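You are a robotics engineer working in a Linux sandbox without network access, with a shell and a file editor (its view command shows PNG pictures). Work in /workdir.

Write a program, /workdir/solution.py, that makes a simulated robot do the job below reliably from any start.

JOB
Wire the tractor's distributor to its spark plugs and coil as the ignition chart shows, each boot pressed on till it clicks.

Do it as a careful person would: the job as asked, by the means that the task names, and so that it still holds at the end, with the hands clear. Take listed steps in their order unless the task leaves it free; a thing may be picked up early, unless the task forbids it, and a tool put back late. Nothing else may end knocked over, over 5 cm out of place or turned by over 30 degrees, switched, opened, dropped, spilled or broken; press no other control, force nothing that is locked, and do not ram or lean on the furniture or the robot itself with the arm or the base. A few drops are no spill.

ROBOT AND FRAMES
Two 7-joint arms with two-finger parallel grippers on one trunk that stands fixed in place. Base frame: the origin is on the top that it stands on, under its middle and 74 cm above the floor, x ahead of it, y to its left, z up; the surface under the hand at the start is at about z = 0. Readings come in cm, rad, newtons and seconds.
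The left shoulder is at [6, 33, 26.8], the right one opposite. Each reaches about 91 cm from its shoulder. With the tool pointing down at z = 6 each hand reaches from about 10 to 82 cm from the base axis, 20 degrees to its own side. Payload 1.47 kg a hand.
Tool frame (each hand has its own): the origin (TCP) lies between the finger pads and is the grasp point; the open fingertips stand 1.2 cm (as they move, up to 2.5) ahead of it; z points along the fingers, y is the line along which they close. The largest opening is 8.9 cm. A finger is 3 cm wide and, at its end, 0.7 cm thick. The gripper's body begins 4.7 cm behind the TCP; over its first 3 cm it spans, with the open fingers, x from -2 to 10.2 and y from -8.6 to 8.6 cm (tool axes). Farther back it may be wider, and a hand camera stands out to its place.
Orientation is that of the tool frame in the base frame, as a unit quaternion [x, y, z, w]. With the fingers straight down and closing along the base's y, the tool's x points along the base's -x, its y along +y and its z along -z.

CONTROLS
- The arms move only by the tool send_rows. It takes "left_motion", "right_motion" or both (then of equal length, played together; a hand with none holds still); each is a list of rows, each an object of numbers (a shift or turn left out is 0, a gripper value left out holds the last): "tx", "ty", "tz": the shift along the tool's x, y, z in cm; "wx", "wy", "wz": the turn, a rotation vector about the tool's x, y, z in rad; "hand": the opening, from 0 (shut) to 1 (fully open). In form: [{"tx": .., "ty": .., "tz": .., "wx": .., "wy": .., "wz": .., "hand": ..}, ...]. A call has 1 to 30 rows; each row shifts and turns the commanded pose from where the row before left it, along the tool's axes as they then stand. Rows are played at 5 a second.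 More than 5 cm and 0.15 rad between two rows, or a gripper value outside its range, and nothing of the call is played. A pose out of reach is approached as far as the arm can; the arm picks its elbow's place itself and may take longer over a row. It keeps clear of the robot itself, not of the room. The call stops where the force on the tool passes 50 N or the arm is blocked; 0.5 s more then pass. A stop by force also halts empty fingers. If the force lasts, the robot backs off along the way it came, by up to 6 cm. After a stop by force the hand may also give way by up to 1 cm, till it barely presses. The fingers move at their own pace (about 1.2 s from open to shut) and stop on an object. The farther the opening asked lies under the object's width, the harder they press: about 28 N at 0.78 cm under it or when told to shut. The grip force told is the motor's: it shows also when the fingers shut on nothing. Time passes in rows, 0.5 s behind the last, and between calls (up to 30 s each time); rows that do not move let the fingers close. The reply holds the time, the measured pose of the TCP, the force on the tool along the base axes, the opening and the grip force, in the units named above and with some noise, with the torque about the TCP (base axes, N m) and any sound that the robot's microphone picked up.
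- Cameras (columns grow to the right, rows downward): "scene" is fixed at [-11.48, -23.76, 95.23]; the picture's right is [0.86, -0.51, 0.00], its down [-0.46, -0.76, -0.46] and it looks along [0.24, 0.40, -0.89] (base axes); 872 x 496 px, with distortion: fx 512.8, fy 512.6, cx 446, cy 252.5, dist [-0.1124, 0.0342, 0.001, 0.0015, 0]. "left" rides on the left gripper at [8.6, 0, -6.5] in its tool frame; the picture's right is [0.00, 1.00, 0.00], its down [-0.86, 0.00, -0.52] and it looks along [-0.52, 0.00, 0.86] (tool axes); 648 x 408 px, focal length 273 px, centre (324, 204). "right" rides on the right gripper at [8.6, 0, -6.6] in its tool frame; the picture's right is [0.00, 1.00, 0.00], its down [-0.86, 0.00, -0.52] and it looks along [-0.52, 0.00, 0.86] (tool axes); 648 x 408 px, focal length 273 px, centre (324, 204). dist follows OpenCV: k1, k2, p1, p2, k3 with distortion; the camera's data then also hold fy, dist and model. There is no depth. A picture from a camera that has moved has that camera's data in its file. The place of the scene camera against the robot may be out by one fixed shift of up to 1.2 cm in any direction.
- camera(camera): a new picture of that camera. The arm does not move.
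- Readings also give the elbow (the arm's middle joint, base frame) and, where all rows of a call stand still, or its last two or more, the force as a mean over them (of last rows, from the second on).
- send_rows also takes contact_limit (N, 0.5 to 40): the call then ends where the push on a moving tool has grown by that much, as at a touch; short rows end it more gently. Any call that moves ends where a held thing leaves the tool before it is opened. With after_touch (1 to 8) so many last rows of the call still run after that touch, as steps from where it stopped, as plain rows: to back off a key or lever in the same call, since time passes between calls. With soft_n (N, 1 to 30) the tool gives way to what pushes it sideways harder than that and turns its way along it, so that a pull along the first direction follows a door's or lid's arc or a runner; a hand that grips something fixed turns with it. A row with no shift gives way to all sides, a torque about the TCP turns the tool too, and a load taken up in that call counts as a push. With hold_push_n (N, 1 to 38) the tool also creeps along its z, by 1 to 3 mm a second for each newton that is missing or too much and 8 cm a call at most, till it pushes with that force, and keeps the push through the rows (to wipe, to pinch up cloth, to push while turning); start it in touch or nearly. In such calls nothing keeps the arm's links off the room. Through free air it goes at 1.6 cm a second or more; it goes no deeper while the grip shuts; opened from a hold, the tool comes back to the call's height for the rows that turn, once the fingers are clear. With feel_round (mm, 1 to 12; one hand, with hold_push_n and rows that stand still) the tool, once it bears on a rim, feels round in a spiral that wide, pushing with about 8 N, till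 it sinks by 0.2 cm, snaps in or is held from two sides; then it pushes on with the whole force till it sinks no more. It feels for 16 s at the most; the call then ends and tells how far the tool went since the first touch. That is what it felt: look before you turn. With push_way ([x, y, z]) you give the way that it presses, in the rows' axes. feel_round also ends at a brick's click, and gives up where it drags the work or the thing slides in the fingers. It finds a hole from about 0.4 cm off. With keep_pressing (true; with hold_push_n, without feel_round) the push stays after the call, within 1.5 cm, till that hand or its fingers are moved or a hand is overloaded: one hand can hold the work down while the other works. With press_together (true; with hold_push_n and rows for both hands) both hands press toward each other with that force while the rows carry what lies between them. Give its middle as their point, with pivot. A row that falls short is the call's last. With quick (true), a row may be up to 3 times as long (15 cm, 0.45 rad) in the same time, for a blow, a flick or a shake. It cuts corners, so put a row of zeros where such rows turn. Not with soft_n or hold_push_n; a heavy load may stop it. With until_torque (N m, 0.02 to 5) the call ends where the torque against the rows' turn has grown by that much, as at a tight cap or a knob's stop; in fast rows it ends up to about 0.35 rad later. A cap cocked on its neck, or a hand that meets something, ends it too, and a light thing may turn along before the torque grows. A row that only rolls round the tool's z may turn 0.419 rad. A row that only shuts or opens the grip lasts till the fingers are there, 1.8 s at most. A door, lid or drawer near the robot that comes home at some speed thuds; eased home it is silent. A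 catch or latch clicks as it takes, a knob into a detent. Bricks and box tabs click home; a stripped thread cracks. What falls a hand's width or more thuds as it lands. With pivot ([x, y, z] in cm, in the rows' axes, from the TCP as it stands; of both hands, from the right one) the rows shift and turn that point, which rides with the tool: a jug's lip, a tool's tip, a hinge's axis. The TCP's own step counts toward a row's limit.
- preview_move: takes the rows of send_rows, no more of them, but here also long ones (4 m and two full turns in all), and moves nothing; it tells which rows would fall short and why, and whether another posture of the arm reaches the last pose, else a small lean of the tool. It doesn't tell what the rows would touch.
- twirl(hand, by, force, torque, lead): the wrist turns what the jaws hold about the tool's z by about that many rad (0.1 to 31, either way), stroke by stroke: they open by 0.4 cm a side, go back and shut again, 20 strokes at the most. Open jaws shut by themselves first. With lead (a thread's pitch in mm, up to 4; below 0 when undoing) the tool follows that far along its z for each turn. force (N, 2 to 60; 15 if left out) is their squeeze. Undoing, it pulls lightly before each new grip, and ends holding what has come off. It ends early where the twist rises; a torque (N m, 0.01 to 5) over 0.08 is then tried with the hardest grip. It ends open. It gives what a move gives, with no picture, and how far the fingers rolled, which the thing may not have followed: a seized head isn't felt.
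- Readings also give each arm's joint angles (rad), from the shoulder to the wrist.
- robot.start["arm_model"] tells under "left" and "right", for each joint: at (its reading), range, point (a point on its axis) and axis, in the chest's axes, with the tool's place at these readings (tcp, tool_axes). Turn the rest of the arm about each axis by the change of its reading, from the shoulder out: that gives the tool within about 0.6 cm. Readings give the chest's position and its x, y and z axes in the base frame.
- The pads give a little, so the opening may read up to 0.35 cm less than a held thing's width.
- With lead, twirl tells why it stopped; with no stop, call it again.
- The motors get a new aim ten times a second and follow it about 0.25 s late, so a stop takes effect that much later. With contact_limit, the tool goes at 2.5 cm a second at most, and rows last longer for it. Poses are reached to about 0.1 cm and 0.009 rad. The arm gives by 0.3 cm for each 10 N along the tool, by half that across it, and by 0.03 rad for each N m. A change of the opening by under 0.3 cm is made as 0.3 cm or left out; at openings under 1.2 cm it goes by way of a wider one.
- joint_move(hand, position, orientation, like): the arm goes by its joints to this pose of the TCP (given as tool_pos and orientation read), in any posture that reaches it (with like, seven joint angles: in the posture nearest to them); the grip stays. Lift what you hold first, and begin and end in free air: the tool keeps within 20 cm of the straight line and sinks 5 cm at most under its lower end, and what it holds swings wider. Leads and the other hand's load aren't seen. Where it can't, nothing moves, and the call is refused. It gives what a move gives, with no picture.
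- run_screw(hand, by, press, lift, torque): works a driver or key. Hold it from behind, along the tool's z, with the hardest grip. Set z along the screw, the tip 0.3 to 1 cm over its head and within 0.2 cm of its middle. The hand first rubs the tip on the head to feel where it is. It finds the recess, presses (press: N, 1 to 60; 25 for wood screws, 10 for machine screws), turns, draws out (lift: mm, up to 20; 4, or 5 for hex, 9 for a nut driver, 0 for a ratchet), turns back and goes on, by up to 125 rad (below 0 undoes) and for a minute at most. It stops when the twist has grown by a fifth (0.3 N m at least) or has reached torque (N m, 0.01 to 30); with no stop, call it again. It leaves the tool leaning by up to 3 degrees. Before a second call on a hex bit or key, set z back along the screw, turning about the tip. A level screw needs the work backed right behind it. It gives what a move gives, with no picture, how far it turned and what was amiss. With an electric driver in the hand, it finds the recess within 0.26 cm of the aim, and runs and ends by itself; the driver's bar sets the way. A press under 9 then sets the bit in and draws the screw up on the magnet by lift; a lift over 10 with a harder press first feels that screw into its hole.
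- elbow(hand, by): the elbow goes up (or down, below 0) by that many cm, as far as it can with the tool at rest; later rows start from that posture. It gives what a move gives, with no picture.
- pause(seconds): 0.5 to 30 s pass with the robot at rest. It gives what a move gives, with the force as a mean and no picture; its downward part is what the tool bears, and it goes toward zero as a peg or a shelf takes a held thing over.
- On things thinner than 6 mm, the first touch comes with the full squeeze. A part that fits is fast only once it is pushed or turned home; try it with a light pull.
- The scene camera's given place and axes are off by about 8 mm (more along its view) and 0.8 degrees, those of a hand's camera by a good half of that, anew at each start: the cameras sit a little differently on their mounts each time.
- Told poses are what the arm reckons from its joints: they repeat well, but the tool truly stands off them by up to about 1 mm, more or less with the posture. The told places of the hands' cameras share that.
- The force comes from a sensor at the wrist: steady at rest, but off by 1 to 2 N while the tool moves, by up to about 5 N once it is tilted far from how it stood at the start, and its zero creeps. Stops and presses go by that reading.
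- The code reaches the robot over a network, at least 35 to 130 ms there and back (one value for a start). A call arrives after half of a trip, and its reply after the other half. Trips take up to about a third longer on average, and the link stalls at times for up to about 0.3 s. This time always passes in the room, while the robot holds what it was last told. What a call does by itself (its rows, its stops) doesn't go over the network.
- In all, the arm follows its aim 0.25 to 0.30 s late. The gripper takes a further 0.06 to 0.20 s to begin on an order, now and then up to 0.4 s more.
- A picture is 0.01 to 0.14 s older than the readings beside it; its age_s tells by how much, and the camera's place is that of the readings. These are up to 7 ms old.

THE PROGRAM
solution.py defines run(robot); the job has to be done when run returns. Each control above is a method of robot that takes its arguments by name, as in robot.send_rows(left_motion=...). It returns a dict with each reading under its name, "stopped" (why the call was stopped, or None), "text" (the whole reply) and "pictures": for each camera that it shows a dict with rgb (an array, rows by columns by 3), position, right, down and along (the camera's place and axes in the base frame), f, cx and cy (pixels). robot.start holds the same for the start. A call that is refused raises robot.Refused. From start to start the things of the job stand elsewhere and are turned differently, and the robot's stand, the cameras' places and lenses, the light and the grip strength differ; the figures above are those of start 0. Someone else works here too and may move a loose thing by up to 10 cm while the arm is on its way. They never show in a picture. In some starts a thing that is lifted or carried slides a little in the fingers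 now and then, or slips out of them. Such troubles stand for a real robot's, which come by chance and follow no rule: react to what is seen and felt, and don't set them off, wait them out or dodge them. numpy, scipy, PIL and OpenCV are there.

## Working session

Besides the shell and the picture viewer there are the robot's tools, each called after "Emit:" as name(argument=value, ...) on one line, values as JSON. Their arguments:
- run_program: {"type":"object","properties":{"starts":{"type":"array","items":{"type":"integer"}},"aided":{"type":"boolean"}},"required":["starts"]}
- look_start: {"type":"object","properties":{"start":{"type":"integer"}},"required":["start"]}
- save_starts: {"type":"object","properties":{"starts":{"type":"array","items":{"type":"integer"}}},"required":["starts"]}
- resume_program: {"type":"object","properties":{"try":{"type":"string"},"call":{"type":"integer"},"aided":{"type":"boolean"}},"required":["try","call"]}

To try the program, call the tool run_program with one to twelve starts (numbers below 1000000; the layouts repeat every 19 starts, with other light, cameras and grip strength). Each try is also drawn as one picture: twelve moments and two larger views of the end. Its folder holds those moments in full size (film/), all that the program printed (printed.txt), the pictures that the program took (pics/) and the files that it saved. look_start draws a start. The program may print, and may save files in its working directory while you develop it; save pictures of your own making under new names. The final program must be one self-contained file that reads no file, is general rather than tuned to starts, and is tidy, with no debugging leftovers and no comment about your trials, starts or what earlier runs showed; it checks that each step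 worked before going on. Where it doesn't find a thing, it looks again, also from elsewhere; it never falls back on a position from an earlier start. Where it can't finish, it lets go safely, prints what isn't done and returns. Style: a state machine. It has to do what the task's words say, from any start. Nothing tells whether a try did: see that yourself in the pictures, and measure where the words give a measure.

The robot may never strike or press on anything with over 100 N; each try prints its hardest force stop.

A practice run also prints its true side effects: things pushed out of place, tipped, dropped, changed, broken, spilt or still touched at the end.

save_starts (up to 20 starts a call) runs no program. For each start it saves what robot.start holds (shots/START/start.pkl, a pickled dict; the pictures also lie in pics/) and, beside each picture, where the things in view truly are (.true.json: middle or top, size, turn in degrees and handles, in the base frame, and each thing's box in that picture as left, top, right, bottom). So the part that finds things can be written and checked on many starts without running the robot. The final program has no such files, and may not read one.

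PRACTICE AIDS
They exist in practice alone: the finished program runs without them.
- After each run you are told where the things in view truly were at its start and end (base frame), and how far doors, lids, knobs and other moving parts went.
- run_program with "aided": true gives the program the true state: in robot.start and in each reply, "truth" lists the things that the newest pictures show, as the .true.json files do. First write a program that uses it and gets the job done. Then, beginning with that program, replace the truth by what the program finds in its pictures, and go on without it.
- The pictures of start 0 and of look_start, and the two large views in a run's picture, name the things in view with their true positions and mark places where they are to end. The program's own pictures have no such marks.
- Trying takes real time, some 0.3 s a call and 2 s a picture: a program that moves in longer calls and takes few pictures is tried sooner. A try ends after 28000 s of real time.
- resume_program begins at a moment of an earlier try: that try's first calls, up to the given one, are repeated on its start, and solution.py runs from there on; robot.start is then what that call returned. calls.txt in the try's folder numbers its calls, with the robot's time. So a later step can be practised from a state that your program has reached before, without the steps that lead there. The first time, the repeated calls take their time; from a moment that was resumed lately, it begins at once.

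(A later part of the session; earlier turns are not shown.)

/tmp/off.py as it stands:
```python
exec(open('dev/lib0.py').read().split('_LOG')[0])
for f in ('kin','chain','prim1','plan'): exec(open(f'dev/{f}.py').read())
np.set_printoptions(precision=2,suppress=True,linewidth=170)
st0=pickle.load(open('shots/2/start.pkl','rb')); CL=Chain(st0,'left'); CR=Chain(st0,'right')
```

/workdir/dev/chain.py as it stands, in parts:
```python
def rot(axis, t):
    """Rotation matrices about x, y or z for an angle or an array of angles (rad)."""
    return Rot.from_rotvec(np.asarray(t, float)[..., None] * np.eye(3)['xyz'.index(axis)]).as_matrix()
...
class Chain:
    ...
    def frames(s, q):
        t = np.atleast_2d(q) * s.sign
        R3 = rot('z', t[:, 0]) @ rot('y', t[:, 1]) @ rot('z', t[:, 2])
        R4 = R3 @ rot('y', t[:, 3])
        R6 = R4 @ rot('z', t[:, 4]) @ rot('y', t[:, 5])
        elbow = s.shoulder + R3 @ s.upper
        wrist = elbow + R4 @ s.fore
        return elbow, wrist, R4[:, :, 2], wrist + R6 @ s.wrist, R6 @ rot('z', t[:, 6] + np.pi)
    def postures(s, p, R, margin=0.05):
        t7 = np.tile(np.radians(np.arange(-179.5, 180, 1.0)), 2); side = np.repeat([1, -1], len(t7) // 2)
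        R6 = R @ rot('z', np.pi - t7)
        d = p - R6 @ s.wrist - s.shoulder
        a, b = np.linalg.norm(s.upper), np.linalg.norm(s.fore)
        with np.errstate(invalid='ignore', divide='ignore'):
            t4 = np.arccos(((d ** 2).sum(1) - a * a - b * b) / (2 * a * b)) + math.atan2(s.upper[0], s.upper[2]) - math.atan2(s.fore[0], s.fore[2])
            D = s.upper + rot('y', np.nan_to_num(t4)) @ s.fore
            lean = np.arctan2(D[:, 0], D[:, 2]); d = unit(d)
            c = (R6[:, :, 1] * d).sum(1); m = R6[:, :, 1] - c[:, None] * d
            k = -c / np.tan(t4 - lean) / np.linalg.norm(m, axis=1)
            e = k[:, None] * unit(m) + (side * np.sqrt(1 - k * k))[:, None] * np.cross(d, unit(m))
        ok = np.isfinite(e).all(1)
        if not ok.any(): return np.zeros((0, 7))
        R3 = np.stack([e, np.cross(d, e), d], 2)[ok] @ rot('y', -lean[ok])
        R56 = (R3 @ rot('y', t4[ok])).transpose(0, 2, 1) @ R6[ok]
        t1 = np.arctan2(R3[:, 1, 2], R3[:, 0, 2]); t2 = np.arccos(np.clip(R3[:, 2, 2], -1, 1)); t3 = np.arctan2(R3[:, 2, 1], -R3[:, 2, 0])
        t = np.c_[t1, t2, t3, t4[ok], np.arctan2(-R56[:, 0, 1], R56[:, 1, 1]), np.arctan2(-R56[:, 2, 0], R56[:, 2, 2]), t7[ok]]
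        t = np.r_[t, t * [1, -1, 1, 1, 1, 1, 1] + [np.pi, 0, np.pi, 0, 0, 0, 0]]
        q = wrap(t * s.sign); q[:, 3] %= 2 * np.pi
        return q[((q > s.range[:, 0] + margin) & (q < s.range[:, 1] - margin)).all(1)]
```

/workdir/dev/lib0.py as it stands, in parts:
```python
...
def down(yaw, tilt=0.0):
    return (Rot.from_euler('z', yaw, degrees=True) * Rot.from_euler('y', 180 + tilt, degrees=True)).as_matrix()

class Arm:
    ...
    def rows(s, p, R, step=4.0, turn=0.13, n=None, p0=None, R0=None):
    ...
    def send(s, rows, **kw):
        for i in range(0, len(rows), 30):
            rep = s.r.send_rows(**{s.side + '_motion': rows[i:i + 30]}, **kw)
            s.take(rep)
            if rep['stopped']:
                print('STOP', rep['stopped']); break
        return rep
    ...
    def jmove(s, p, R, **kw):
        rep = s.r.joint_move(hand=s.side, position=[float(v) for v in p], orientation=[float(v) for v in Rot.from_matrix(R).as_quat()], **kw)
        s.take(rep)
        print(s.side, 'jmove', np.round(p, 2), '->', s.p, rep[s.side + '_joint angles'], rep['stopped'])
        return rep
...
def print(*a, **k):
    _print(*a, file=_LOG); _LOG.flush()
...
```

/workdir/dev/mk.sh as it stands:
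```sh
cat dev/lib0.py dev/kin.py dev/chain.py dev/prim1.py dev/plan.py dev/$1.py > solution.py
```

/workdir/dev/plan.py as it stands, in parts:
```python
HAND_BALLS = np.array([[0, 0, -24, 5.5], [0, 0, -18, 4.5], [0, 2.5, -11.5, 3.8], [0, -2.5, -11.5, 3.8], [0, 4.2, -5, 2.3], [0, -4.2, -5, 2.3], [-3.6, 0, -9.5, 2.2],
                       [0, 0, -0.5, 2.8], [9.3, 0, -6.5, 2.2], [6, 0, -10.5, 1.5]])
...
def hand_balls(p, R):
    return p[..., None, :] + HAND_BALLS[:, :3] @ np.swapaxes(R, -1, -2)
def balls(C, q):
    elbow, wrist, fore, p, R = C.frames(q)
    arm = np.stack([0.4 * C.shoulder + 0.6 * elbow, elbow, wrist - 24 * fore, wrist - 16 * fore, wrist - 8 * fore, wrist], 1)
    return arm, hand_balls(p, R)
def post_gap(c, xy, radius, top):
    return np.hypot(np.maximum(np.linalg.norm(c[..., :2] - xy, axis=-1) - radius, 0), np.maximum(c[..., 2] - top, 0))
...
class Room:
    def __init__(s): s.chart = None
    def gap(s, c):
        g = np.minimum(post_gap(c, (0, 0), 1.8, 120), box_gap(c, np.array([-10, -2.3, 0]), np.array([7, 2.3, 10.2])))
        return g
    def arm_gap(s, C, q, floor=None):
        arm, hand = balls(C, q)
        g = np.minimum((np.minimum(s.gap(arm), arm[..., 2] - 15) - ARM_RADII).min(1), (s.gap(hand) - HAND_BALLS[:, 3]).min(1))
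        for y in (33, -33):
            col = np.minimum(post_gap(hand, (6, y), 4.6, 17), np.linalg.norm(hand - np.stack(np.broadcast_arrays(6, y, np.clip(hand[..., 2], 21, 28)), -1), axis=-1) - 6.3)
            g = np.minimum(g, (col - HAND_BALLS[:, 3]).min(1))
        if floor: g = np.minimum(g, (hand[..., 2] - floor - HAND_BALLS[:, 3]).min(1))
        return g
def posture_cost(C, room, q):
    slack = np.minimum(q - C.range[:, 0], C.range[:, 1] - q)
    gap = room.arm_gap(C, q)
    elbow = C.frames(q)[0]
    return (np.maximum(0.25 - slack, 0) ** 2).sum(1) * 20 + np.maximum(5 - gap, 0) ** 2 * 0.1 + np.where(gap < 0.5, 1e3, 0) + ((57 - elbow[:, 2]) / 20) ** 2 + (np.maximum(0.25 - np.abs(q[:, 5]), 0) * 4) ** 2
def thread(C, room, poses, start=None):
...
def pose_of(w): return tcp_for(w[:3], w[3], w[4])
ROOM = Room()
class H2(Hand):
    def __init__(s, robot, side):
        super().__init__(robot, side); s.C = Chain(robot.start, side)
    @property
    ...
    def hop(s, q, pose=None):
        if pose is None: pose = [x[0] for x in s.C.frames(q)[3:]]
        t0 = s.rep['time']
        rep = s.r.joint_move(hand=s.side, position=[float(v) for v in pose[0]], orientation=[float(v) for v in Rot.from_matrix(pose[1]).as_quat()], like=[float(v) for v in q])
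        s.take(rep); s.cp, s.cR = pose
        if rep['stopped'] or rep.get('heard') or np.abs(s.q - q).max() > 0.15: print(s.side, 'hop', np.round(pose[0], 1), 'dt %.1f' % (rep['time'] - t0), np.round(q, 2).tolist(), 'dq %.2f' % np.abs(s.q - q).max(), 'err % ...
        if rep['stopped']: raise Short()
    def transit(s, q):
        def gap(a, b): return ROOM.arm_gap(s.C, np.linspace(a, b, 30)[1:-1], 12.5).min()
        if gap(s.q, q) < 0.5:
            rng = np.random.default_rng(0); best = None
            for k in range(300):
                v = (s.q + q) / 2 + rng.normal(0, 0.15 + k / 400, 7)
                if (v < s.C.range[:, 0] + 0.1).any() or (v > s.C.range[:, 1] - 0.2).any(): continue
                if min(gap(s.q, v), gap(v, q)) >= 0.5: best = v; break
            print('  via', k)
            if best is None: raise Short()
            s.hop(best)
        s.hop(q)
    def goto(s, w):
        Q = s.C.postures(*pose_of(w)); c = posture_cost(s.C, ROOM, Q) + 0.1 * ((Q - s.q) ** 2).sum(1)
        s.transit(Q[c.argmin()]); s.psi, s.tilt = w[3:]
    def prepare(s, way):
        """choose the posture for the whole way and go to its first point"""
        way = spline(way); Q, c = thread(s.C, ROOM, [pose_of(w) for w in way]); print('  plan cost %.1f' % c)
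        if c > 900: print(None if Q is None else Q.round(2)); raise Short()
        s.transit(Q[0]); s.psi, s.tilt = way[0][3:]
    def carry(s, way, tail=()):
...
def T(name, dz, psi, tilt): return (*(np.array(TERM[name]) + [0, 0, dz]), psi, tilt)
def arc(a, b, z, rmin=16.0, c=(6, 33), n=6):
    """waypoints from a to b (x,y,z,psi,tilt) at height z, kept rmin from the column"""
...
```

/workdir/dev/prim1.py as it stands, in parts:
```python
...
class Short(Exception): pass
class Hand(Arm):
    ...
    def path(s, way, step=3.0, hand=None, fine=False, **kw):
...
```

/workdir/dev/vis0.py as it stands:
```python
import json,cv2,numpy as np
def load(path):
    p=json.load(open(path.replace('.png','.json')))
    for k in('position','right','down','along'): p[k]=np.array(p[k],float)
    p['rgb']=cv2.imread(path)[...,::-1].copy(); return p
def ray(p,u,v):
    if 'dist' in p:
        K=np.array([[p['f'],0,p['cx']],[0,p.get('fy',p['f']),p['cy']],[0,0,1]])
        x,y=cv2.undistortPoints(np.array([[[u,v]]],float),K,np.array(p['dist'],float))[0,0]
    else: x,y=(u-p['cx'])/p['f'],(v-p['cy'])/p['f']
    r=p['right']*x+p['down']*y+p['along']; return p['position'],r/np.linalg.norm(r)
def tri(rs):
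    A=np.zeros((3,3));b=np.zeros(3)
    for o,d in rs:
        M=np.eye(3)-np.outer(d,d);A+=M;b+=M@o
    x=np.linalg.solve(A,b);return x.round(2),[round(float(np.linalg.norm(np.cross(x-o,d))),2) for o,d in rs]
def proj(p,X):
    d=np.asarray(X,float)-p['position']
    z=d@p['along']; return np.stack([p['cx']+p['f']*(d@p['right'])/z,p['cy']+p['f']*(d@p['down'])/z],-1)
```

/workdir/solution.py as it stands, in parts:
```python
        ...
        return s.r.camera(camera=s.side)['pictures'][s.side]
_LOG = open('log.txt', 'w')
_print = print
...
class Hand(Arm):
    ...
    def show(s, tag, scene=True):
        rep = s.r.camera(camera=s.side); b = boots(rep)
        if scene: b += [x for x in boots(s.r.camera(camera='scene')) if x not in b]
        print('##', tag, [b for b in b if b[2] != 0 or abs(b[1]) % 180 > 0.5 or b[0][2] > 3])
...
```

View /workdir/runs/017_start2/film.png

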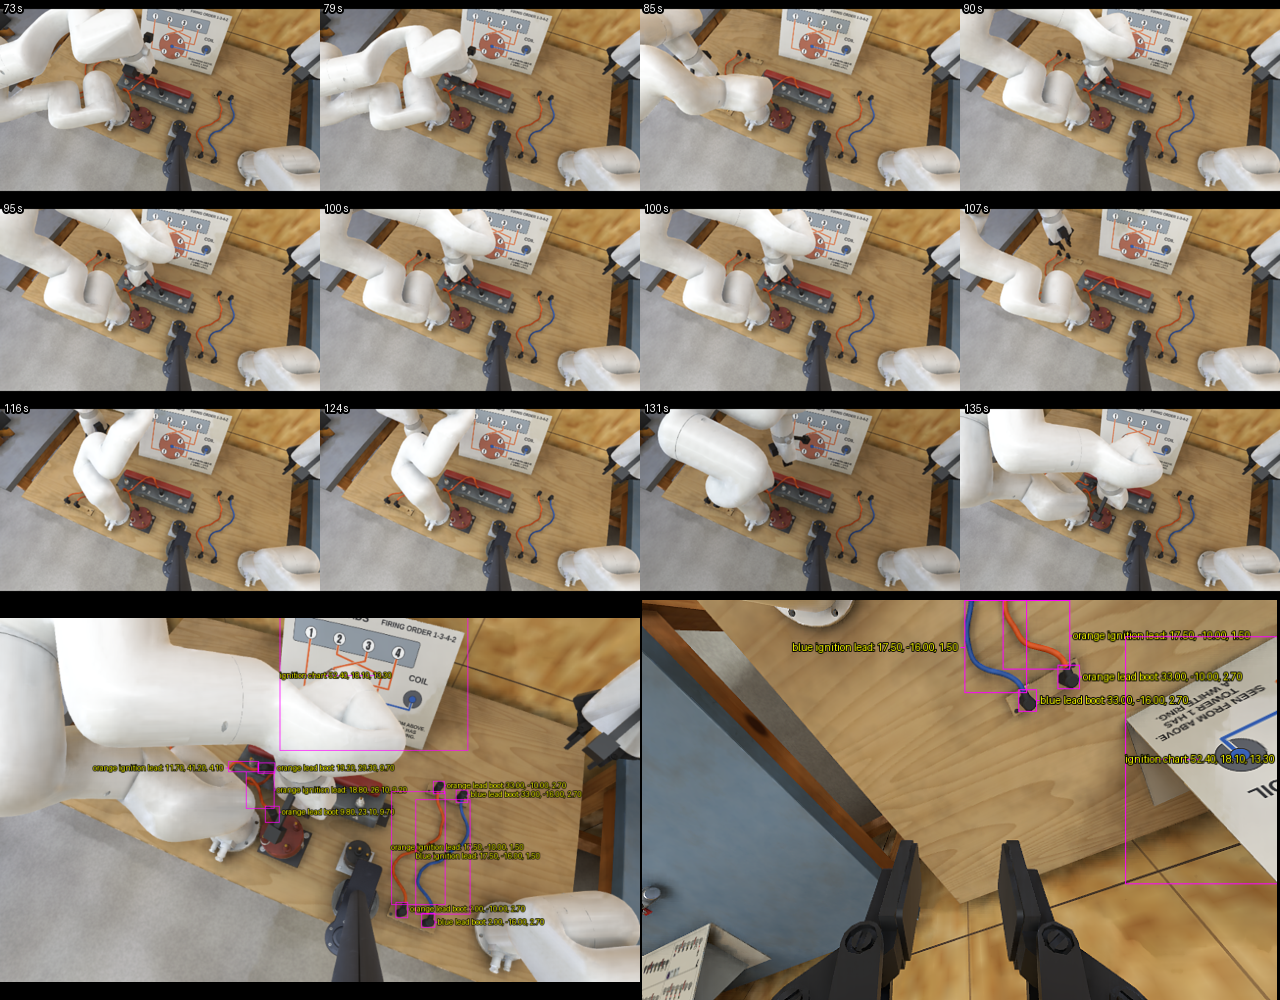

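```bash
cd /workdir; cat > /tmp/t.py <<'E'
exec(open('/tmp/off.py').read())
import sys; sys.path.insert(0,'dev')
from vis0 import *
def pr(p,X):
    M=np.stack([p['right'],p['down'],p['along']],1); d=(X-p['position'])@M
    K=np.array([[p['f'],0,p['cx']],[0,p.get('fy',p['f']),p['cy']],[0,0,1]])
    return cv2.projectPoints(d,np.zeros(3),np.zeros(3),K,np.array(p.get('dist',[0]*5),float))[0][:,0],d[:,2]
def sph(C,q):
    t=np.array(q)*C.sign; s=C.sign[0]
    R1=rot('z',t[0]); R2=R1@rot('y',t[1]); R3=R2@rot('z',t[2]); R4=R3@rot('y',t[3]); R5=R4@rot('z',t[4])
    el=C.shoulder+R3@C.upper; wr=el+R4@C.fore
    return [(C.shoulder+R1@[0,-1*s,0],5),(C.shoulder+R1@[0,-1*s,-7],5),(C.shoulder+R2@[0,6.5*s,0],5),(C.shoulder+R2@[0,5.5*s,7],5),(C.shoulder+R2@[0,0,16],4.6),(el+R3@[0,1*s,0],4.6),(el+R3@[0,-6*s,0],4.6),(wr,4),(wr+R5@[0,6*s,0],4),(wr+R5@[0,-6*s,0],1),(wr+R5@[0,0,-17],4)]
ims=[]
for f,s in (('shots/2/pics/000_scene.png',2),('shots/0/pics/000_scene.png',0)):
    p=load(f); S=pickle.load(open(f'shots/{s}/start.pkl','rb')); im=p['rgb'][...,::-1].copy()
    for C,side in ((CL,'left'),(CR,'right')):
        for k,(x,r) in enumerate(sph(C,S[side+'_joint angles'])):
            uv,z=pr(p,x[None]); cv2.circle(im,tuple(uv[0].astype(int)),int(r*p['f']/z[0]),(0,160,0) if k<2 else (0,0,255) if k<5 else (255,0,0) if k<7 else (200,0,200),1)
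    ims.append(im)
cv2.imwrite('v/m1.png',np.hstack(ims))
E
python3 /tmp/t.py
```

```text
(no output)
```

View /workdir/v/m1.png

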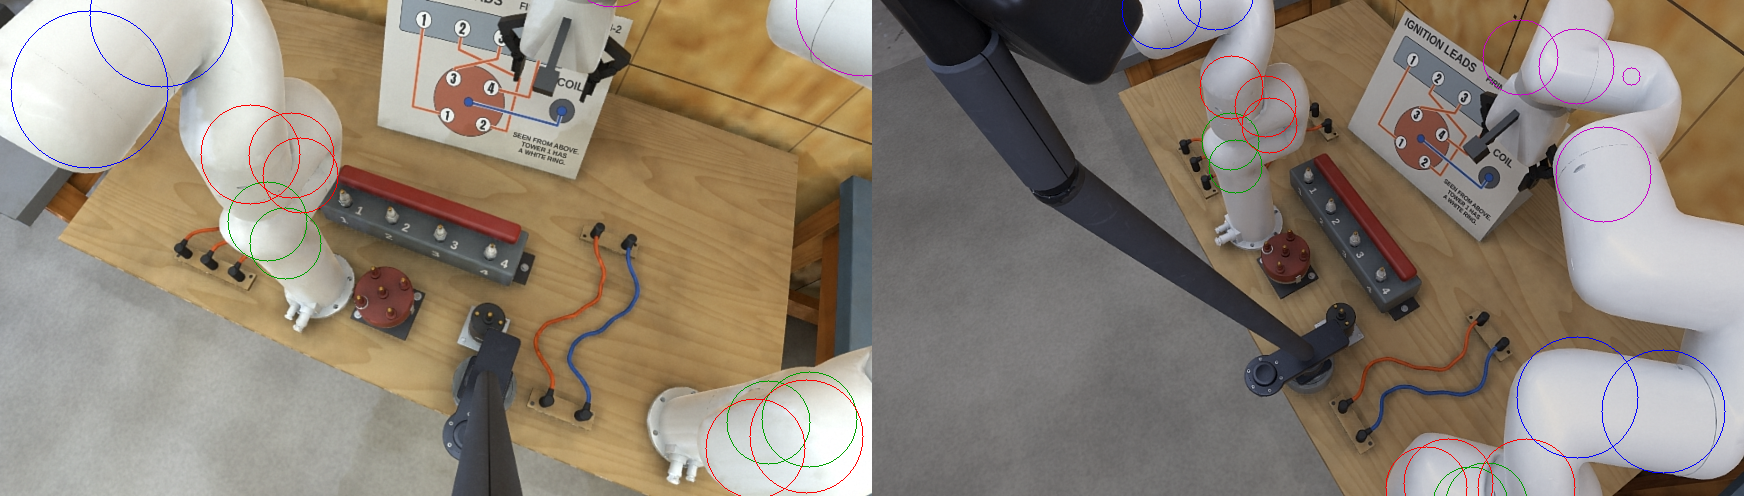

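```bash
cd /workdir; python3 - <<'E'
s=open('dev/chain.py').read()
s=s.replace("    def postures(",'''    def balls(s, q):
        """Spheres round the links: centres (n, k, 3) in the order of LINK_BALLS."""
        t = np.atleast_2d(q) * s.sign
        R, origin, out = np.eye(3), s.shoulder, []
        for joint, axis in enumerate('zyzyz'):
            if joint in (3, 4):
                origin = origin + R @ (s.upper if joint == 3 else s.fore)
            R = R @ rot(axis, t[:, joint])
            out += [origin + R @ (b[1:4] * [1, s.sign[0], 1]) for b in LINK_BALLS if b[0] == joint]
        return np.stack(out, 1)
    def postures(''')
s='''LINK_BALLS = np.array([[0, 0, -1.5, -7, 5], [0, 0, -1.5, 0, 5.2], [1, 0, 8, 0, 5], [1, 0, 7.5, 7, 5], [1, 0, 0, 16, 4.8],
                       [3, 0, 1, 0, 5], [3, 0, -6, 0, 5], [4, 0, 0, -25, 4.6], [4, 0, 0, -17, 4.3], [4, 0, -5, -8, 4], [4, 0, -6, 0, 4], [4, 0, 1, 0, 4.3]])
'''+s
open('dev/chain.py','w').write(s)
s=open('dev/plan.py').read()
a=s.index("    def arm_gap"); b=s.index("def posture_cost")
s=s[:a]+'''    def arm_gap(s, C, q, floor=None):
        arm = C.balls(q); hand = hand_balls(*C.frames(q)[3:]); r = LINK_BALLS[:, 4]; h = HAND_BALLS[:, 3]
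        g = np.minimum((np.minimum(s.gap(arm), arm[..., 2] - 15) - r)[:, 4:].min(1), (s.gap(hand) - h).min(1))
        for y in (33, -33):
            col = post_gap(hand, (6, y), 4.6, 17)
            if y * C.shoulder[1] < 0: col = np.minimum(col, np.linalg.norm(hand - np.stack(np.broadcast_arrays(6, y, np.clip(hand[..., 2], 21, 28)), -1), axis=-1) - 6.3)
            g = np.minimum(g, (col - h).min(1))
        far = np.concatenate([hand, arm[:, -3:]], 1)
        g = np.minimum(g, (np.linalg.norm(far[:, :, None] - arm[:, None, :5], axis=3) - np.r_[h, r[-3:]][:, None] - r[:5]).min((1, 2)))
        if floor: g = np.minimum(g, (hand[..., 2] - floor - h).min(1))
        return g
'''+s[b:]
s=s.replace("[[0, 0, -24, 5.5], [0, 0, -18, 4.5],","[[0, 0, -25, 4.5], [0, 0, -18.5, 4.2],")
s=s.replace("""        rep = s.r.joint_move(hand=s.side, position=[float(v) for v in pose[0]], orientation=[float(v) for v in Rot.from_matrix(pose[1]).as_quat()], like=[float(v) for v in q])
""","""        for k in range(3):
            try:
                rep = s.r.joint_move(hand=s.side, position=[float(v) for v in pose[0]], orientation=[float(v) for v in Rot.from_matrix(pose[1]).as_quat()], like=[float(v) for v in q]); break
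            except s.r.Refused as e: print('  refused', np.round(pose[0], 1), e)
        else:
            if np.abs(s.q - q).max() > 1.5: raise Short()
            rep = s.send(s.rows(*pose, p0=s.cp, R0=s.cR))
""")
open('dev/plan.py','w').write(s)
E
cat > /tmp/t.py <<'E'
exec(open('/tmp/off.py').read())
print(ROOM.arm_gap(CL,np.array([[0.64,-0.56,0.56,2.66,-2.8,-0.99,0.41],[0.86,-0.6,0.53,2.72,-2.79,-0.99,0.24],[0.86,-0.49,0.58,2.79,-2.78,-0.8,0.25],[-1.34,-1.3,-0.93,2.96,-0.55,1.38,-1.55],[1.566, 0.201, -0.07, 2.03, 0.017, 0.909, -0.871],[2.65, -1.08, -0.6, 3.0, -0.51, 1.63, 0.12],[-0.6, -1.58, 0.51, 3.08, 0.51, 1.63, 0.56]])))
for C,name in ((CL,'T1'),(CL,'T3'),(CL,'T2'),(CL,'P1')):
    print(name,'     ',' '.join('%5d'%p for p in range(0,360,30)))
    for t in (-35,-25,-15,0,15,25):
        r=[]
        for psi in range(0,360,30):
            Q=C.postures(*pose_of(T(name,0,psi,t))); r.append(ROOM.arm_gap(C,Q).max() if len(Q) else np.nan)
        print('%7d '%t,' '.join('%5.1f'%x for x in r))
E
python3 /tmp/t.py
```

```text
[-0.06 -1.65  1.04  1.44  1.1   3.26  1.95]
T1           0    30    60    90   120   150   180   210   240   270   300   330
    -35    1.2   3.7   3.8   2.5   3.9   2.3  -0.4  -1.9   nan   nan  -3.1  -1.3
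    -25    0.6   3.1   3.8   3.8   3.7   1.6  -0.6  -1.5   nan   nan  -2.2  -1.2
    -15    0.1   2.2   2.8   3.5   3.2   0.9  -0.7  -0.8  -2.2  -2.8  -1.3  -0.9
      0   -0.5   0.8   0.5   0.7   1.3  -0.1  -0.5   0.7  -1.6  -3.3   0.1  -0.1
     15   -0.7  -0.8  -2.0  -2.5  -1.3  -0.9   0.1   1.4  -1.0  -1.9   0.4   0.9
     25   -0.6  -1.6   nan   nan  -2.2  -1.2   0.6   2.1   0.2  -0.3   1.2   1.6
T3           0    30    60    90   120   150   180   210   240   270   300   330
    -35   -0.7   1.8   3.5   4.5   4.6   4.3   2.6  -0.1  -1.6   nan   nan  -2.6
    -25   -0.6   1.2   3.7   4.3   4.3   4.1   1.9  -0.3  -1.3   nan   nan  -1.8
    -15   -0.4   0.6   2.8   4.0   4.0   3.5   1.2  -0.3  -0.4  -2.2  -2.3  -0.8
      0    0.3   0.0   1.4   1.0   1.2   1.7   0.3   0.0   0.8  -1.6  -2.8   0.6
     15    1.2  -0.3  -0.4  -1.7  -2.0  -0.8  -0.4   0.6   1.6  -0.8  -1.4   0.7
     25    1.9  -0.3  -1.3   nan   nan  -1.8  -0.6   1.2   2.4   0.4   0.2   1.7
T2           0    30    60    90   120   150   180   210   240   270   300   330
    -35    5.6   6.0  -0.9  -1.3   3.7   7.3   4.7   2.4   nan   nan   0.3   3.6
    -25    5.3   6.6   1.6   1.4   4.5   6.7   4.6   2.9   0.1  -2.2   1.4   3.8
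    -15    5.0   6.9   4.0   3.8   5.9   5.7   4.5   3.9   0.4  -1.9   2.6   4.1
      0    4.2   4.4   4.2   4.2   4.7   4.2   4.2   4.2   1.5  -0.0   3.1   4.2
     15    4.5   3.9   2.5   2.1   3.0   4.1   5.0   6.4   3.4   2.6   4.5   5.7
     25    4.6   2.9   0.1  -1.0   1.4   3.8   5.3   6.6   1.6   1.4   5.5   6.7
P1           0    30    60    90   120   150   180   210   240   270   300   330
    -35    nan  -2.4   1.7   3.6   6.3   7.6   7.8   7.7   6.7   3.9   2.0  -1.5
    -25    nan  -0.8   1.9   3.3   5.6   7.4   7.5   7.4   5.9   3.6   2.3  -0.4
    -15   -2.2   0.0   2.6   3.2   4.9   7.0   7.0   6.8   5.1   3.3   2.8   0.8
      0   -0.9   0.9   3.4   3.1   3.8   4.5   4.1   4.5   4.0   3.1   3.7   1.5
     15    1.2   2.5   4.9   3.3   2.8   1.6   0.8   1.1   2.6   3.2   4.7   2.5
     25    2.8   3.6   5.6   3.6   2.3  -0.4   nan  -0.8   1.9   3.3   5.3   3.9
```

```bash
cd /workdir; python3 - <<'E'
s=open('dev/plan.py').read()
s=s.replace("g = np.minimum(g, (col - h).min(1))","g = np.minimum(g, (col - h).min(1) - 1.5)").replace(" - r[:5]).min((1, 2)))"," - r[:5]).min((1, 2)) - 1.5)")
s=s.replace("np.maximum(5 - gap, 0) ** 2 * 0.1","np.maximum(3.5 - gap, 0) ** 2 * 0.2").replace("gap < 0.5, 1e3","gap < 0.3, 1e3")
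open('dev/plan.py','w').write(s)
E
cat > dev/e15.py <<'E'
def run2(robot):
    L, R = H2(robot, 'left'), H2(robot, 'right')
    R.send([dict(hand=0.42)]); L.send([dict(hand=0.42)])
    L.goto((10, 62, 26, 0, 0))
    first(R, (1.5, -10), 0, 0, 'P4', -50, [(6, -11, 9, 0, 0), (13, -5, 13, -20, 0)])
    R.goto((30, -8, 14, -50, 0)); R.show('A2', False)
    second(R, (33.5, -10), -50, True, 0, 'T4', -225, [(28, -8, 12, -90, 0), (18, -2, 15, -160, 0)])
    R.goto((18, 8, 26, 180, 10)); R.show('A7', False)
    R.goto((30, -25, 32, -30, 0))
    first(L, (1.5, 47), 0, 0, 'P3', 65, arc((1.5, 47, 8, 0, 0), T('P3', 0, 65, 0), 12.5, 21))
    second(L, (33.5, 47), 255, False, -25, 'T3', 70, [(31, 40, 13, 220, -25), (27, 25, 15, 150, -25), (18, 19, 15, 100, -25)])
    first(L, (1.5, 53), 0, 0, 'P2', 65, arc((1.5, 53, 8, 0, 0), T('P2', 0, 65, 0), 12.5, 21))
    second(L, (33.5, 53), 65, True, 0, 'T2', 130, [(29, 42, 13, 70, 0), (22, 26, 16, 100, 0), (14, 16, 15, 120, 0)])
    L.goto((18, 22, 26, 180, 10)); L.show('C7', False)
    first(L, (1.5, 59), 0, 0, 'P1', 65, [(10, 56, 12, 10, 0), (22, 50, 12.5, 30, 0)])
    second(L, (33.5, 59), 230, False, -25, 'T1', 50, [(31, 48, 13, 220, -25), (25, 30, 16, 150, -25), (16, 20, 16, 90, -25)])
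    L.goto((18, 22, 26, 180, 10)); L.show('D7', False)
    L.goto((10, 62, 26, 0, 0))
    first(R, (1.5, -16), 0, 0, 'CO', -40, [(6, -14, 10, 0, 0), (12, -5, 14, -20, 0)])
    second(R, (33.5, -16), -40, True, 0, 'TC', 90, [(28, -10, 12, -20, 0), (18, 6, 16, 50, 0)])
    R.goto((18, 12, 26, 180, 10)); R.show('E7', False)
E
sh dev/mk.sh e15; cat > /tmp/dry.py <<'E'
import sys,pickle,numpy as np
from scipy.spatial.transform import Rotation as Rot
src=open('solution.py').read()
exec(src.replace("_LOG = open('log.txt', 'w')","import sys; _LOG=sys.stdout"))
class Fake:
    class Refused(Exception): pass
    start=pickle.load(open('shots/2/start.pkl','rb'))
def hop(s,q,pose=None):
    s.rep=dict(s.rep); s.rep[s.side+'_joint angles']=q; s.cp,s.cR=[x[0] for x in s.C.frames(q)[3:]]
H2.hop=hop; H2.send=H2.show=lambda *a,**k:None
def f1(H,xy,psi0,tilt,name,psi,mid):
    print(name); H.prepare([(*xy, 12, psi0, tilt), (*xy, 0.8, psi0, tilt), (*xy, 3.8, psi0, tilt)] + mid+[T(name, 4, psi, tilt),T(name, 0, psi, tilt)])
def f2(H,xy,psi0,toward,tilt,name,psi,mid):
    print(name); p = 12 if toward else -12
    H.prepare([(*xy, 12, psi0, tilt), (*xy, 1, psi0, tilt + p), (*xy, 6, psi0, tilt)] + mid+[T(name, 4.5, psi, tilt),T(name, 0, psi, tilt)])
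def guard(f):
    def g(*a):
        try: f(*a)
        except Short: print('SHORT')
    return g
first,second=guard(f1),guard(f2)
run2(Fake)
E
python3 /tmp/dry.py | cut -c1-100 | grep -v '^ \['
```

```text
P4
  plan cost 7.6
  via 59
  via 4
T4
  plan cost 2.8
  via 15
P3
  plan cost 6.7
  via 54
T3
  plan cost 2.4
  via 85
P2
  plan cost 3.0
T2
  plan cost 13.7
P1
  plan cost 8.1
T1
  plan cost 3.2
CO
  plan cost 1015.3
[[ 1.33 -0.43  0.36  2.65 -2.95 -0.91  1.54]
SHORT
TC
  plan cost 2008.3
[[ 0.06 -0.46  0.49  2.65  0.26  0.93 -2.1 ]
SHORT
```

```bash
cd /workdir; python3 - <<'E'
s=open('dev/e15.py').read()
s=s.replace("[(6, -14, 10, 0, 0), (12, -5, 14, -20, 0)]","[(8, -14, 10, 0, 0), (17, -4, 14, -40, 0), (15, 3, 14, -45, 0)]").replace("'CO', -40","'CO', -45")
s=s.replace("-40, True, 0, 'TC', 90, [(28, -10, 12, -20, 0), (18, 6, 16, 50, 0)]","-40, True, -15, 'TC', 90, [(28, -10, 12, -20, -15), (18, 6, 16, 50, -15)]")
open('dev/e15.py','w').write(s)
E
sh dev/mk.sh e15; python3 /tmp/dry.py | cut -c1-100 | tail -5
```

```text
TC
  plan cost 3.1
  via 299
SHORT
  via 286
```

Emit:
run_program(starts=[2], aided=true)

```text
start 2: the program ran to its end; ended at 57 s after 50 calls; force stops 0; side effects: ht lead b is still touched; picture: runs/018_start2/film.png
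truly, at the start (base frame, cm): orange ignition lead middle [17.5, 59.0, 1.5]; orange lead boot middle [2.0, 59.0, 2.7], turned 0.0 degrees; orange lead boot middle [33.0, 59.0, 2.7], turned 180.0 degrees; orange ignition lead middle [17.5, 53.0, 1.5]; orange lead boot middle [2.0, 53.0, 2.7], turned 0.0 degrees; orange lead boot middle [33.0, 53.0, 2.7], turned 180.0 degrees; orange ignition lead middle [17.5, 47.0, 1.5]; orange lead boot middle [2.0, 47.0, 2.7], turned 0.0 degrees; orange lead boot middle [33.0, 47.0, 2.7], turned 180.0 degrees; orange ignition lead middle [17.5, -10.0, 1.5]; orange lead boot middle [2.0, -10.0, 2.7], turned 0.0 degrees; orange lead boot middle [33.0, -10.0, 2.7], turned -180.0 degrees; blue ignition lead middle [17.5, -16.0, 1.5]; blue lead boot middle [2.0, -16.0, 2.7], turned 0.0 degrees; blue lead boot middle [33.0, -16.0, 2.7], turned -180.0 degrees; ignition chart middle [52.4, 18.1, 13.3], turned -86.0 degrees
truly, at the end (base frame, cm): orange ignition lead middle [17.5, 59.0, 1.5]; orange lead boot middle [2.0, 59.0, 2.7], turned 0.0 degrees; orange lead boot middle [33.0, 59.0, 2.7], turned 180.0 degrees; orange ignition lead middle [17.5, 53.0, 1.5]; orange lead boot middle [2.0, 53.0, 2.7], turned 0.0 degrees; orange lead boot middle [33.0, 53.0, 2.7], turned 180.0 degrees; orange ignition lead middle [17.5, 47.0, 1.5]; orange lead boot middle [2.0, 47.0, 2.7], turned 0.0 degrees; orange lead boot middle [33.0, 47.0, 2.7], turned 180.0 degrees; orange ignition lead middle [21.9, 3.6, 10.1]; orange lead boot middle [20.5, 6.1, 9.9], turned -49.0 degrees; orange lead boot middle [12.6, 11.1, 13.8], turned -24.0 degrees; blue ignition lead middle [17.5, -16.0, 1.5]; blue lead boot middle [2.0, -16.0, 2.7], turned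 0.0 degrees; blue lead boot middle [33.0, -16.0, 2.7], turned -180.0 degrees; ignition chart middle [52.4, 18.1, 13.3], turned -86.0 degrees
```

```bash
cd /workdir; D=$(ls -d runs/* | tail -1); grep -v "cost\|via\|^shut" $D/log.txt | cut -c1-250; ls $D/pics/*.png | xargs -n1 basename | tr '\n' ' '
```

```text
  before [([2.0, -10.0, 2.7], 0.0, 0)]
  inhand [-0.53 -0.02  0.73] yaw 0 tilt 1
  inhand [-0.53 -0.05  0.67] yaw 1 tilt 1
  PUSH P4 OK [(1.13, 5.4, ''), (0.97, 9.0, ''), (0.57, 6.5, ''), (0.45, 13.1, ''), (0.36, 20.5, ''), (-0.06, 15.3, 'snap')]
## A2 [([20.5, 6.1, 9.9], -49.0, 1), ([33.2, -10.2, 2.9], 174.0, 13)]
  parked ([33.2, -10.2, 2.9], 174.0, 13)
  inhand [0.58 0.02 0.75] yaw 180 tilt 4
  refused [11.7 12.5 16.7] it found no way there; nothing moved
  refused [11.7 12.5 16.7] it found no way there; nothing moved
  refused [11.7 12.5 16.7] it found no way there; nothing moved
right hop [11.7 12.5 16.7] dt 2.5 [1.03, 0.04, 0.42, 2.18, -0.02, 0.92, 1.96] dq 0.15 err 1.32  1.76 
  refused [ 9.6 17.4 16. ] it found no way there; nothing moved
  refused [ 9.6 17.4 16. ] it found no way there; nothing moved
  refused [ 9.6 17.4 16. ] it found no way there; nothing moved
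right hop [ 9.6 17.4 16. ] dt 1.3 [1.16, 0.2, 0.36, 2.01, -0.09, 0.94, 2.35] dq 0.49 err 6.65  1.76 
right path [ 9.6 17.4 11.1] (-225, 0) err 6.60 0.352 SHORT [0.88, 0.02, 0.55, 2.23, -0.01, 0.89, 1.87] [-0.6, -1.1, 0.2] 1.76 
short
000_left.png 000_right.png 000_scene.png 008_right.png 013_right.png 019_right.png 034_right.png 038_right.png 047_right.png 
```

```bash
cd /workdir; cat > dev/e16.py <<'E'
def run2(robot):
    L, R = H2(robot, 'left'), H2(robot, 'right')
    R.send([dict(hand=0.42)]); L.send([dict(hand=0.42)])
    def t(H, p, psi=0, tilt=0):
        try: H.jmove(p, down(psi, tilt)); print(H.rep['time'], H.rep['text'][-200:] if H.rep['stopped'] else '')
        except robot.Refused as e: print(p, e)
    q = np.array([-2.8, -0.1, 1.45, 2.0, 0, 1.2, 0]); print(L.C.frames(q)[3:]); L.hop(q)
    t(R, (22, 15, 20))
    t(R, (37, 15, 15))
    t(R, (22, 15, 20))
    t(R, (58, 15, 18))
    t(R, (22, 15, 20))
    for z in (14.5, 13.5, 13, 12.5, 12): t(R, (25, 15, z))
    t(R, (22, 15, 20))
    for z in (6, 5, 4, 3): t(R, (24, -26, z))
E
sh dev/mk.sh e16
```

```text
(no output)
```

Emit:
run_program(starts=[5], aided=true)

```text
start 5: the program ran to its end; ended at 26 s after 18 calls; force stops 1, the hardest at 60 N; side effects: none; picture: runs/019_start5/film.png
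truly, at the start (base frame, cm): orange ignition lead middle [17.5, 59.0, 1.5]; orange lead boot middle [2.0, 59.0, 2.7], turned 0.0 degrees; orange lead boot middle [33.0, 59.0, 2.7], turned 180.0 degrees; orange ignition lead middle [17.5, 53.0, 1.5]; orange lead boot middle [2.0, 53.0, 2.7], turned 0.0 degrees; orange lead boot middle [33.0, 53.0, 2.7], turned 180.0 degrees; orange ignition lead middle [17.5, 47.0, 1.5]; orange lead boot middle [2.0, 47.0, 2.7], turned 0.0 degrees; orange lead boot middle [33.0, 47.0, 2.7], turned 180.0 degrees; orange ignition lead middle [17.5, -10.0, 1.5]; orange lead boot middle [2.0, -10.0, 2.7], turned 0.0 degrees; orange lead boot middle [33.0, -10.0, 2.7], turned -180.0 degrees; blue ignition lead middle [17.5, -16.0, 1.5]; blue lead boot middle [2.0, -16.0, 2.7], turned 0.0 degrees; blue lead boot middle [33.0, -16.0, 2.7], turned -180.0 degrees; ignition chart middle [39.9, 16.2, 13.3], turned -93.0 degrees
truly, at the end (base frame, cm): orange ignition lead middle [17.5, 59.0, 1.5]; orange lead boot middle [2.0, 59.0, 2.7], turned 0.0 degrees; orange lead boot middle [33.0, 59.0, 2.7], turned 180.0 degrees; orange ignition lead middle [17.5, 53.0, 1.5]; orange lead boot middle [2.0, 53.0, 2.7], turned 0.0 degrees; orange lead boot middle [33.0, 53.0, 2.7], turned 180.0 degrees; orange ignition lead middle [17.5, 47.0, 1.5]; orange lead boot middle [2.0, 47.0, 2.7], turned 0.0 degrees; orange lead boot middle [33.0, 47.0, 2.7], turned 180.0 degrees; orange ignition lead middle [17.5, -10.0, 1.5]; orange lead boot middle [2.0, -10.0, 2.7], turned 0.0 degrees; orange lead boot middle [33.0, -10.0, 2.7], turned -180.0 degrees; blue ignition lead middle [17.5, -16.0, 1.5]; blue lead boot middle [2.0, -16.0, 2.7], turned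 0.0 degrees; blue lead boot middle [33.0, -16.0, 2.7], turned -180.0 degrees
```

```bash
cd /workdir; D=$(ls -d runs/* | tail -1); cat $D/log.txt | cut -c1-250
```

```text
(array([[15.75952993, 77.7485709 , 24.40655649]]), array([[[ 0.21370851,  0.97105047, -0.10672231],
        [ 0.97581041, -0.21734534, -0.02355926],
        [-0.04607283, -0.09910593, -0.99400971]]]))
right jmove [22 15 20] -> [21.98 14.99 20.05] [0.949, 0.15, 0.318, 1.95, -0.059, 1.049, -1.85] None
7.0 
right jmove [37 15 15] -> [36.96 15.02 15.02] [0.878, 0.417, 0.14, 1.721, -0.065, 1.014, -2.096] None
8.0 
right jmove [22 15 20] -> [22.09 14.99 19.96] [1.0, 0.148, 0.262, 1.951, -0.044, 1.044, -1.862] None
9.9 
right jmove [58 15 18] -> [57.84 14.87 18.22] [0.735, 1.159, 0.049, 0.372, -0.042, 1.607, -2.386] None
12.4 
right jmove [22 15 20] -> [22.05 14.95 20.03] [1.187, 0.145, 0.063, 1.948, -0.009, 1.049, -1.883] None
15.0 
right jmove [25.  15.  14.5] -> [24.98 14.99 14.49] [1.145, 0.244, 0.052, 1.984, -0.014, 0.913, -1.934] None
16.7 
right jmove [25.  15.  13.5] -> [24.99 15.04 13.57] [1.084, 0.26, 0.117, 1.993, -0.037, 0.89, -1.918] None
17.5 
right jmove [25 15 13] -> [25.02 14.97 12.97] [1.082, 0.267, 0.117, 2.002, -0.038, 0.874, -1.918] None
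18.3 
right jmove [25.  15.  12.5] -> [25.   15.01 12.54] [1.016, 0.278, 0.188, 2.004, -0.066, 0.866, -1.899] None
19.1 
right jmove [25 15 12] -> [25.   14.98 12.02] [1.016, 0.286, 0.188, 2.009, -0.068, 0.852, -1.897] None
19.9 
right jmove [22 15 20] -> [21.97 15.02 20.01] [1.182, 0.148, 0.073, 1.943, -0.016, 1.054, -1.881] None
21.1 
right jmove [ 24 -26   6] -> [ 23.94 -25.98   6.  ] [0.934, -0.958, -0.895, 3.138, -0.894, 0.962, -2.211] None
23.2 
right jmove [ 24 -26   5] -> [ 23.99 -25.97   5.  ] [0.988, -0.948, -1.004, 3.136, -1.002, 0.949, -2.157] None
24.1 
right jmove [ 24 -26   4] -> [ 23.95 -25.97   3.99] [1.037, -0.92, -1.094, 3.133, -1.089, 0.923, -2.114] None
25.0 
right jmove [ 24 -26   3] -> [ 24.97 -25.45   2.5 ] [1.114, -0.717, -1.147, 3.105, -1.141, 0.73, -2.019] stopped (right hand): the force on the tool passed its limit at 60 N (the readings are from after the stop); the commanded pose is now the measur
26.4 342, 1.196]
stops so far: 1, the hardest at 60 N
stopped (right hand): the force on the tool passed its limit at 60 N (the readings are from after the stop); the commanded pose is now the measured one
```

View /workdir/runs/019_start5/film.png

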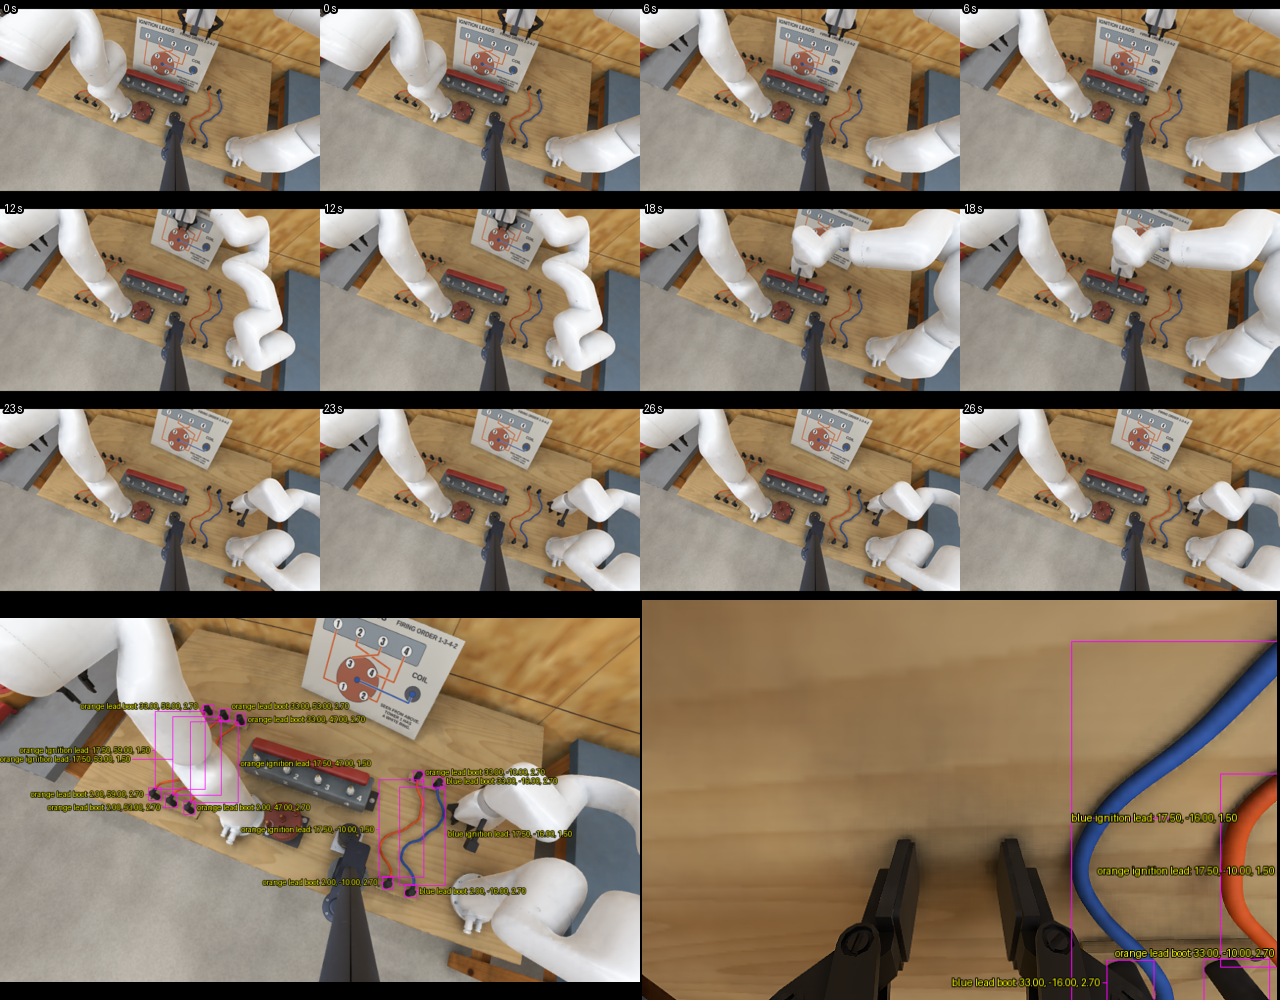

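```bash
cd /workdir; python3 - <<'E'
s=open('dev/plan.py').read()
s=s.replace("def __init__(s): s.chart = None","def __init__(s): s.chart = None; s.hands = {}")
s=s.replace("        if floor: g =","""        for H in s.hands.values():
            if H.C is not C:
                o = np.r_[H.C.balls(H.q)[0], hand_balls(*H.C.frames(H.q)[3:])[0]]; ro = np.r_[r, h]
                mine = np.concatenate([arm[:, 5:], hand], 1)
                g = np.minimum(g, (np.linalg.norm(mine[:, :, None] - o, axis=3) - np.r_[r[5:], h][:, None] - ro).min((1, 2)) - 1.5)
        if floor: g =""")
a=s.index("            if y * C.shoulder[1] < 0"); b=s.index("            g = np.minimum(g, (col")
s=s[:a]+s[b:]
s=s.replace("s.C = Chain(robot.start, side)","s.C = Chain(robot.start, side); ROOM.hands[side] = s")
a=s.index("    def transit"); b=s.index("    def goto")
s=s[:a]+'''    def transit(s, q):
        need = min(0.5, *(ROOM.arm_gap(s.C, np.array([s.q, q]), 12.5) - 0.1))
        def free(a, b): return ROOM.arm_gap(s.C, np.linspace(a, b, 3 + int(np.abs(b - a).max() / 0.06)), 12.5).min() >= need
        path = [s.q, q]
        if not free(s.q, q):
            rng = np.random.default_rng(0); trees = [[[s.q]], [[q]]]
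            for k in range(1500):
                v = (s.q + q) / 2 + rng.normal(0, 0.8, 7); v = np.clip(v, s.C.range[:, 0] + 0.1, s.C.range[:, 1] - 0.2)
                mine, other = trees[k % 2], trees[1 - k % 2]
                near = min(mine, key=lambda b: np.linalg.norm(b[-1] - v)); d = v - near[-1]; v = near[-1] + d * min(1, 0.8 / np.linalg.norm(d))
                if not free(near[-1], v): continue
                mine.append(near + [v]); meet = min(other, key=lambda b: np.linalg.norm(b[-1] - v))
                if free(v, meet[-1]): path = near + [v] + meet[::-1]; path = path[::-1] if k % 2 else path; break
            else: print('no way'); raise Short()
            print('  via', k, len(path))
        i = 0
        while i < len(path) - 1:
            i = next(j for j in range(len(path) - 1, i, -1) if j == i + 1 or free(path[i], path[j])); s.hop(path[i])
    def park(s): s.transit(np.array([-2.8, -0.3, 1.45, 2.1, 0.2, 1.3, 0] if s.side == 'left' else [-0.5, -0.3, 0, 2.0, 0, 1.4, 0]))
'''+s[b:]
open('dev/plan.py','w').write(s)
s=open('dev/e15.py').read()
s=s.replace("L.goto((10, 62, 26, 0, 0))","L.park()").replace("R.goto((30, -25, 32, -30, 0))","R.park()")
s=s.replace("(33.5, -10), -50, True, 0, 'T4', -225, [(28, -8, 12, -90, 0)","(33.5, -10), -10, True, 0, 'T4', -225, [(28, -8, 12, -70, 0)")
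open('dev/e15.py','w').write(s)
E
sh dev/mk.sh e15; time python3 /tmp/dry.py | cut -c1-100 | grep -v '^ \[' | tr '\n' ' '
```

```text
P4   plan cost 7.6   via 59 9   via 9 3 T4   plan cost 2.8   via 15 7 P3   plan cost 6.7   via 1 4 T3   plan cost 2.4   via 7 8 P2   plan cost 3.0 T2   plan cost 13.7 P1   plan cost 8.1 T1   plan cost 3.2 CO   plan cost 9.1   via 49 13 TC   plan cost 3.2   via 476 22 
real	0m4.800s
user	0m4.767s
sys	0m0.195s
```

Emit:
run_program(starts=[2], aided=true)

```text
start 2: the program ran to its end; ended at 141 s after 115 calls; force stops 0; side effects: none; picture: runs/020_start2/film.png
truly, at the start (base frame, cm): orange ignition lead middle [17.5, 59.0, 1.5]; orange lead boot middle [2.0, 59.0, 2.7], turned 0.0 degrees; orange lead boot middle [33.0, 59.0, 2.7], turned 180.0 degrees; orange ignition lead middle [17.5, 53.0, 1.5]; orange lead boot middle [2.0, 53.0, 2.7], turned 0.0 degrees; orange lead boot middle [33.0, 53.0, 2.7], turned 180.0 degrees; orange ignition lead middle [17.5, 47.0, 1.5]; orange lead boot middle [2.0, 47.0, 2.7], turned 0.0 degrees; orange lead boot middle [33.0, 47.0, 2.7], turned 180.0 degrees; orange ignition lead middle [17.5, -10.0, 1.5]; orange lead boot middle [2.0, -10.0, 2.7], turned 0.0 degrees; orange lead boot middle [33.0, -10.0, 2.7], turned -180.0 degrees; blue ignition lead middle [17.5, -16.0, 1.5]; blue lead boot middle [2.0, -16.0, 2.7], turned 0.0 degrees; blue lead boot middle [33.0, -16.0, 2.7], turned -180.0 degrees; ignition chart middle [52.4, 18.1, 13.3], turned -86.0 degrees
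truly, at the end (base frame, cm): orange ignition lead middle [17.5, 59.0, 1.5]; orange lead boot middle [33.0, 59.0, 2.7], turned 180.0 degrees; orange ignition lead middle [17.8, 53.8, 1.5]; orange lead boot middle [33.0, 53.1, 2.7], turned 174.0 degrees; orange ignition lead middle [18.8, 26.1, 9.3]; orange lead boot middle [20.4, 16.0, 9.9], turned 65.0 degrees; orange lead boot middle [9.8, 23.1, 9.7], turned 71.0 degrees; orange ignition lead middle [20.2, 6.3, 10.9]; orange lead boot middle [20.5, 6.1, 9.9], turned -49.0 degrees; orange lead boot middle [10.0, 17.1, 9.7], turned -45.0 degrees; blue ignition lead middle [17.5, -16.0, 1.5]; blue lead boot middle [2.0, -16.0, 2.7], turned 0.0 degrees; blue lead boot middle [33.0, -16.0, 2.7], turned -180.0 degrees
```

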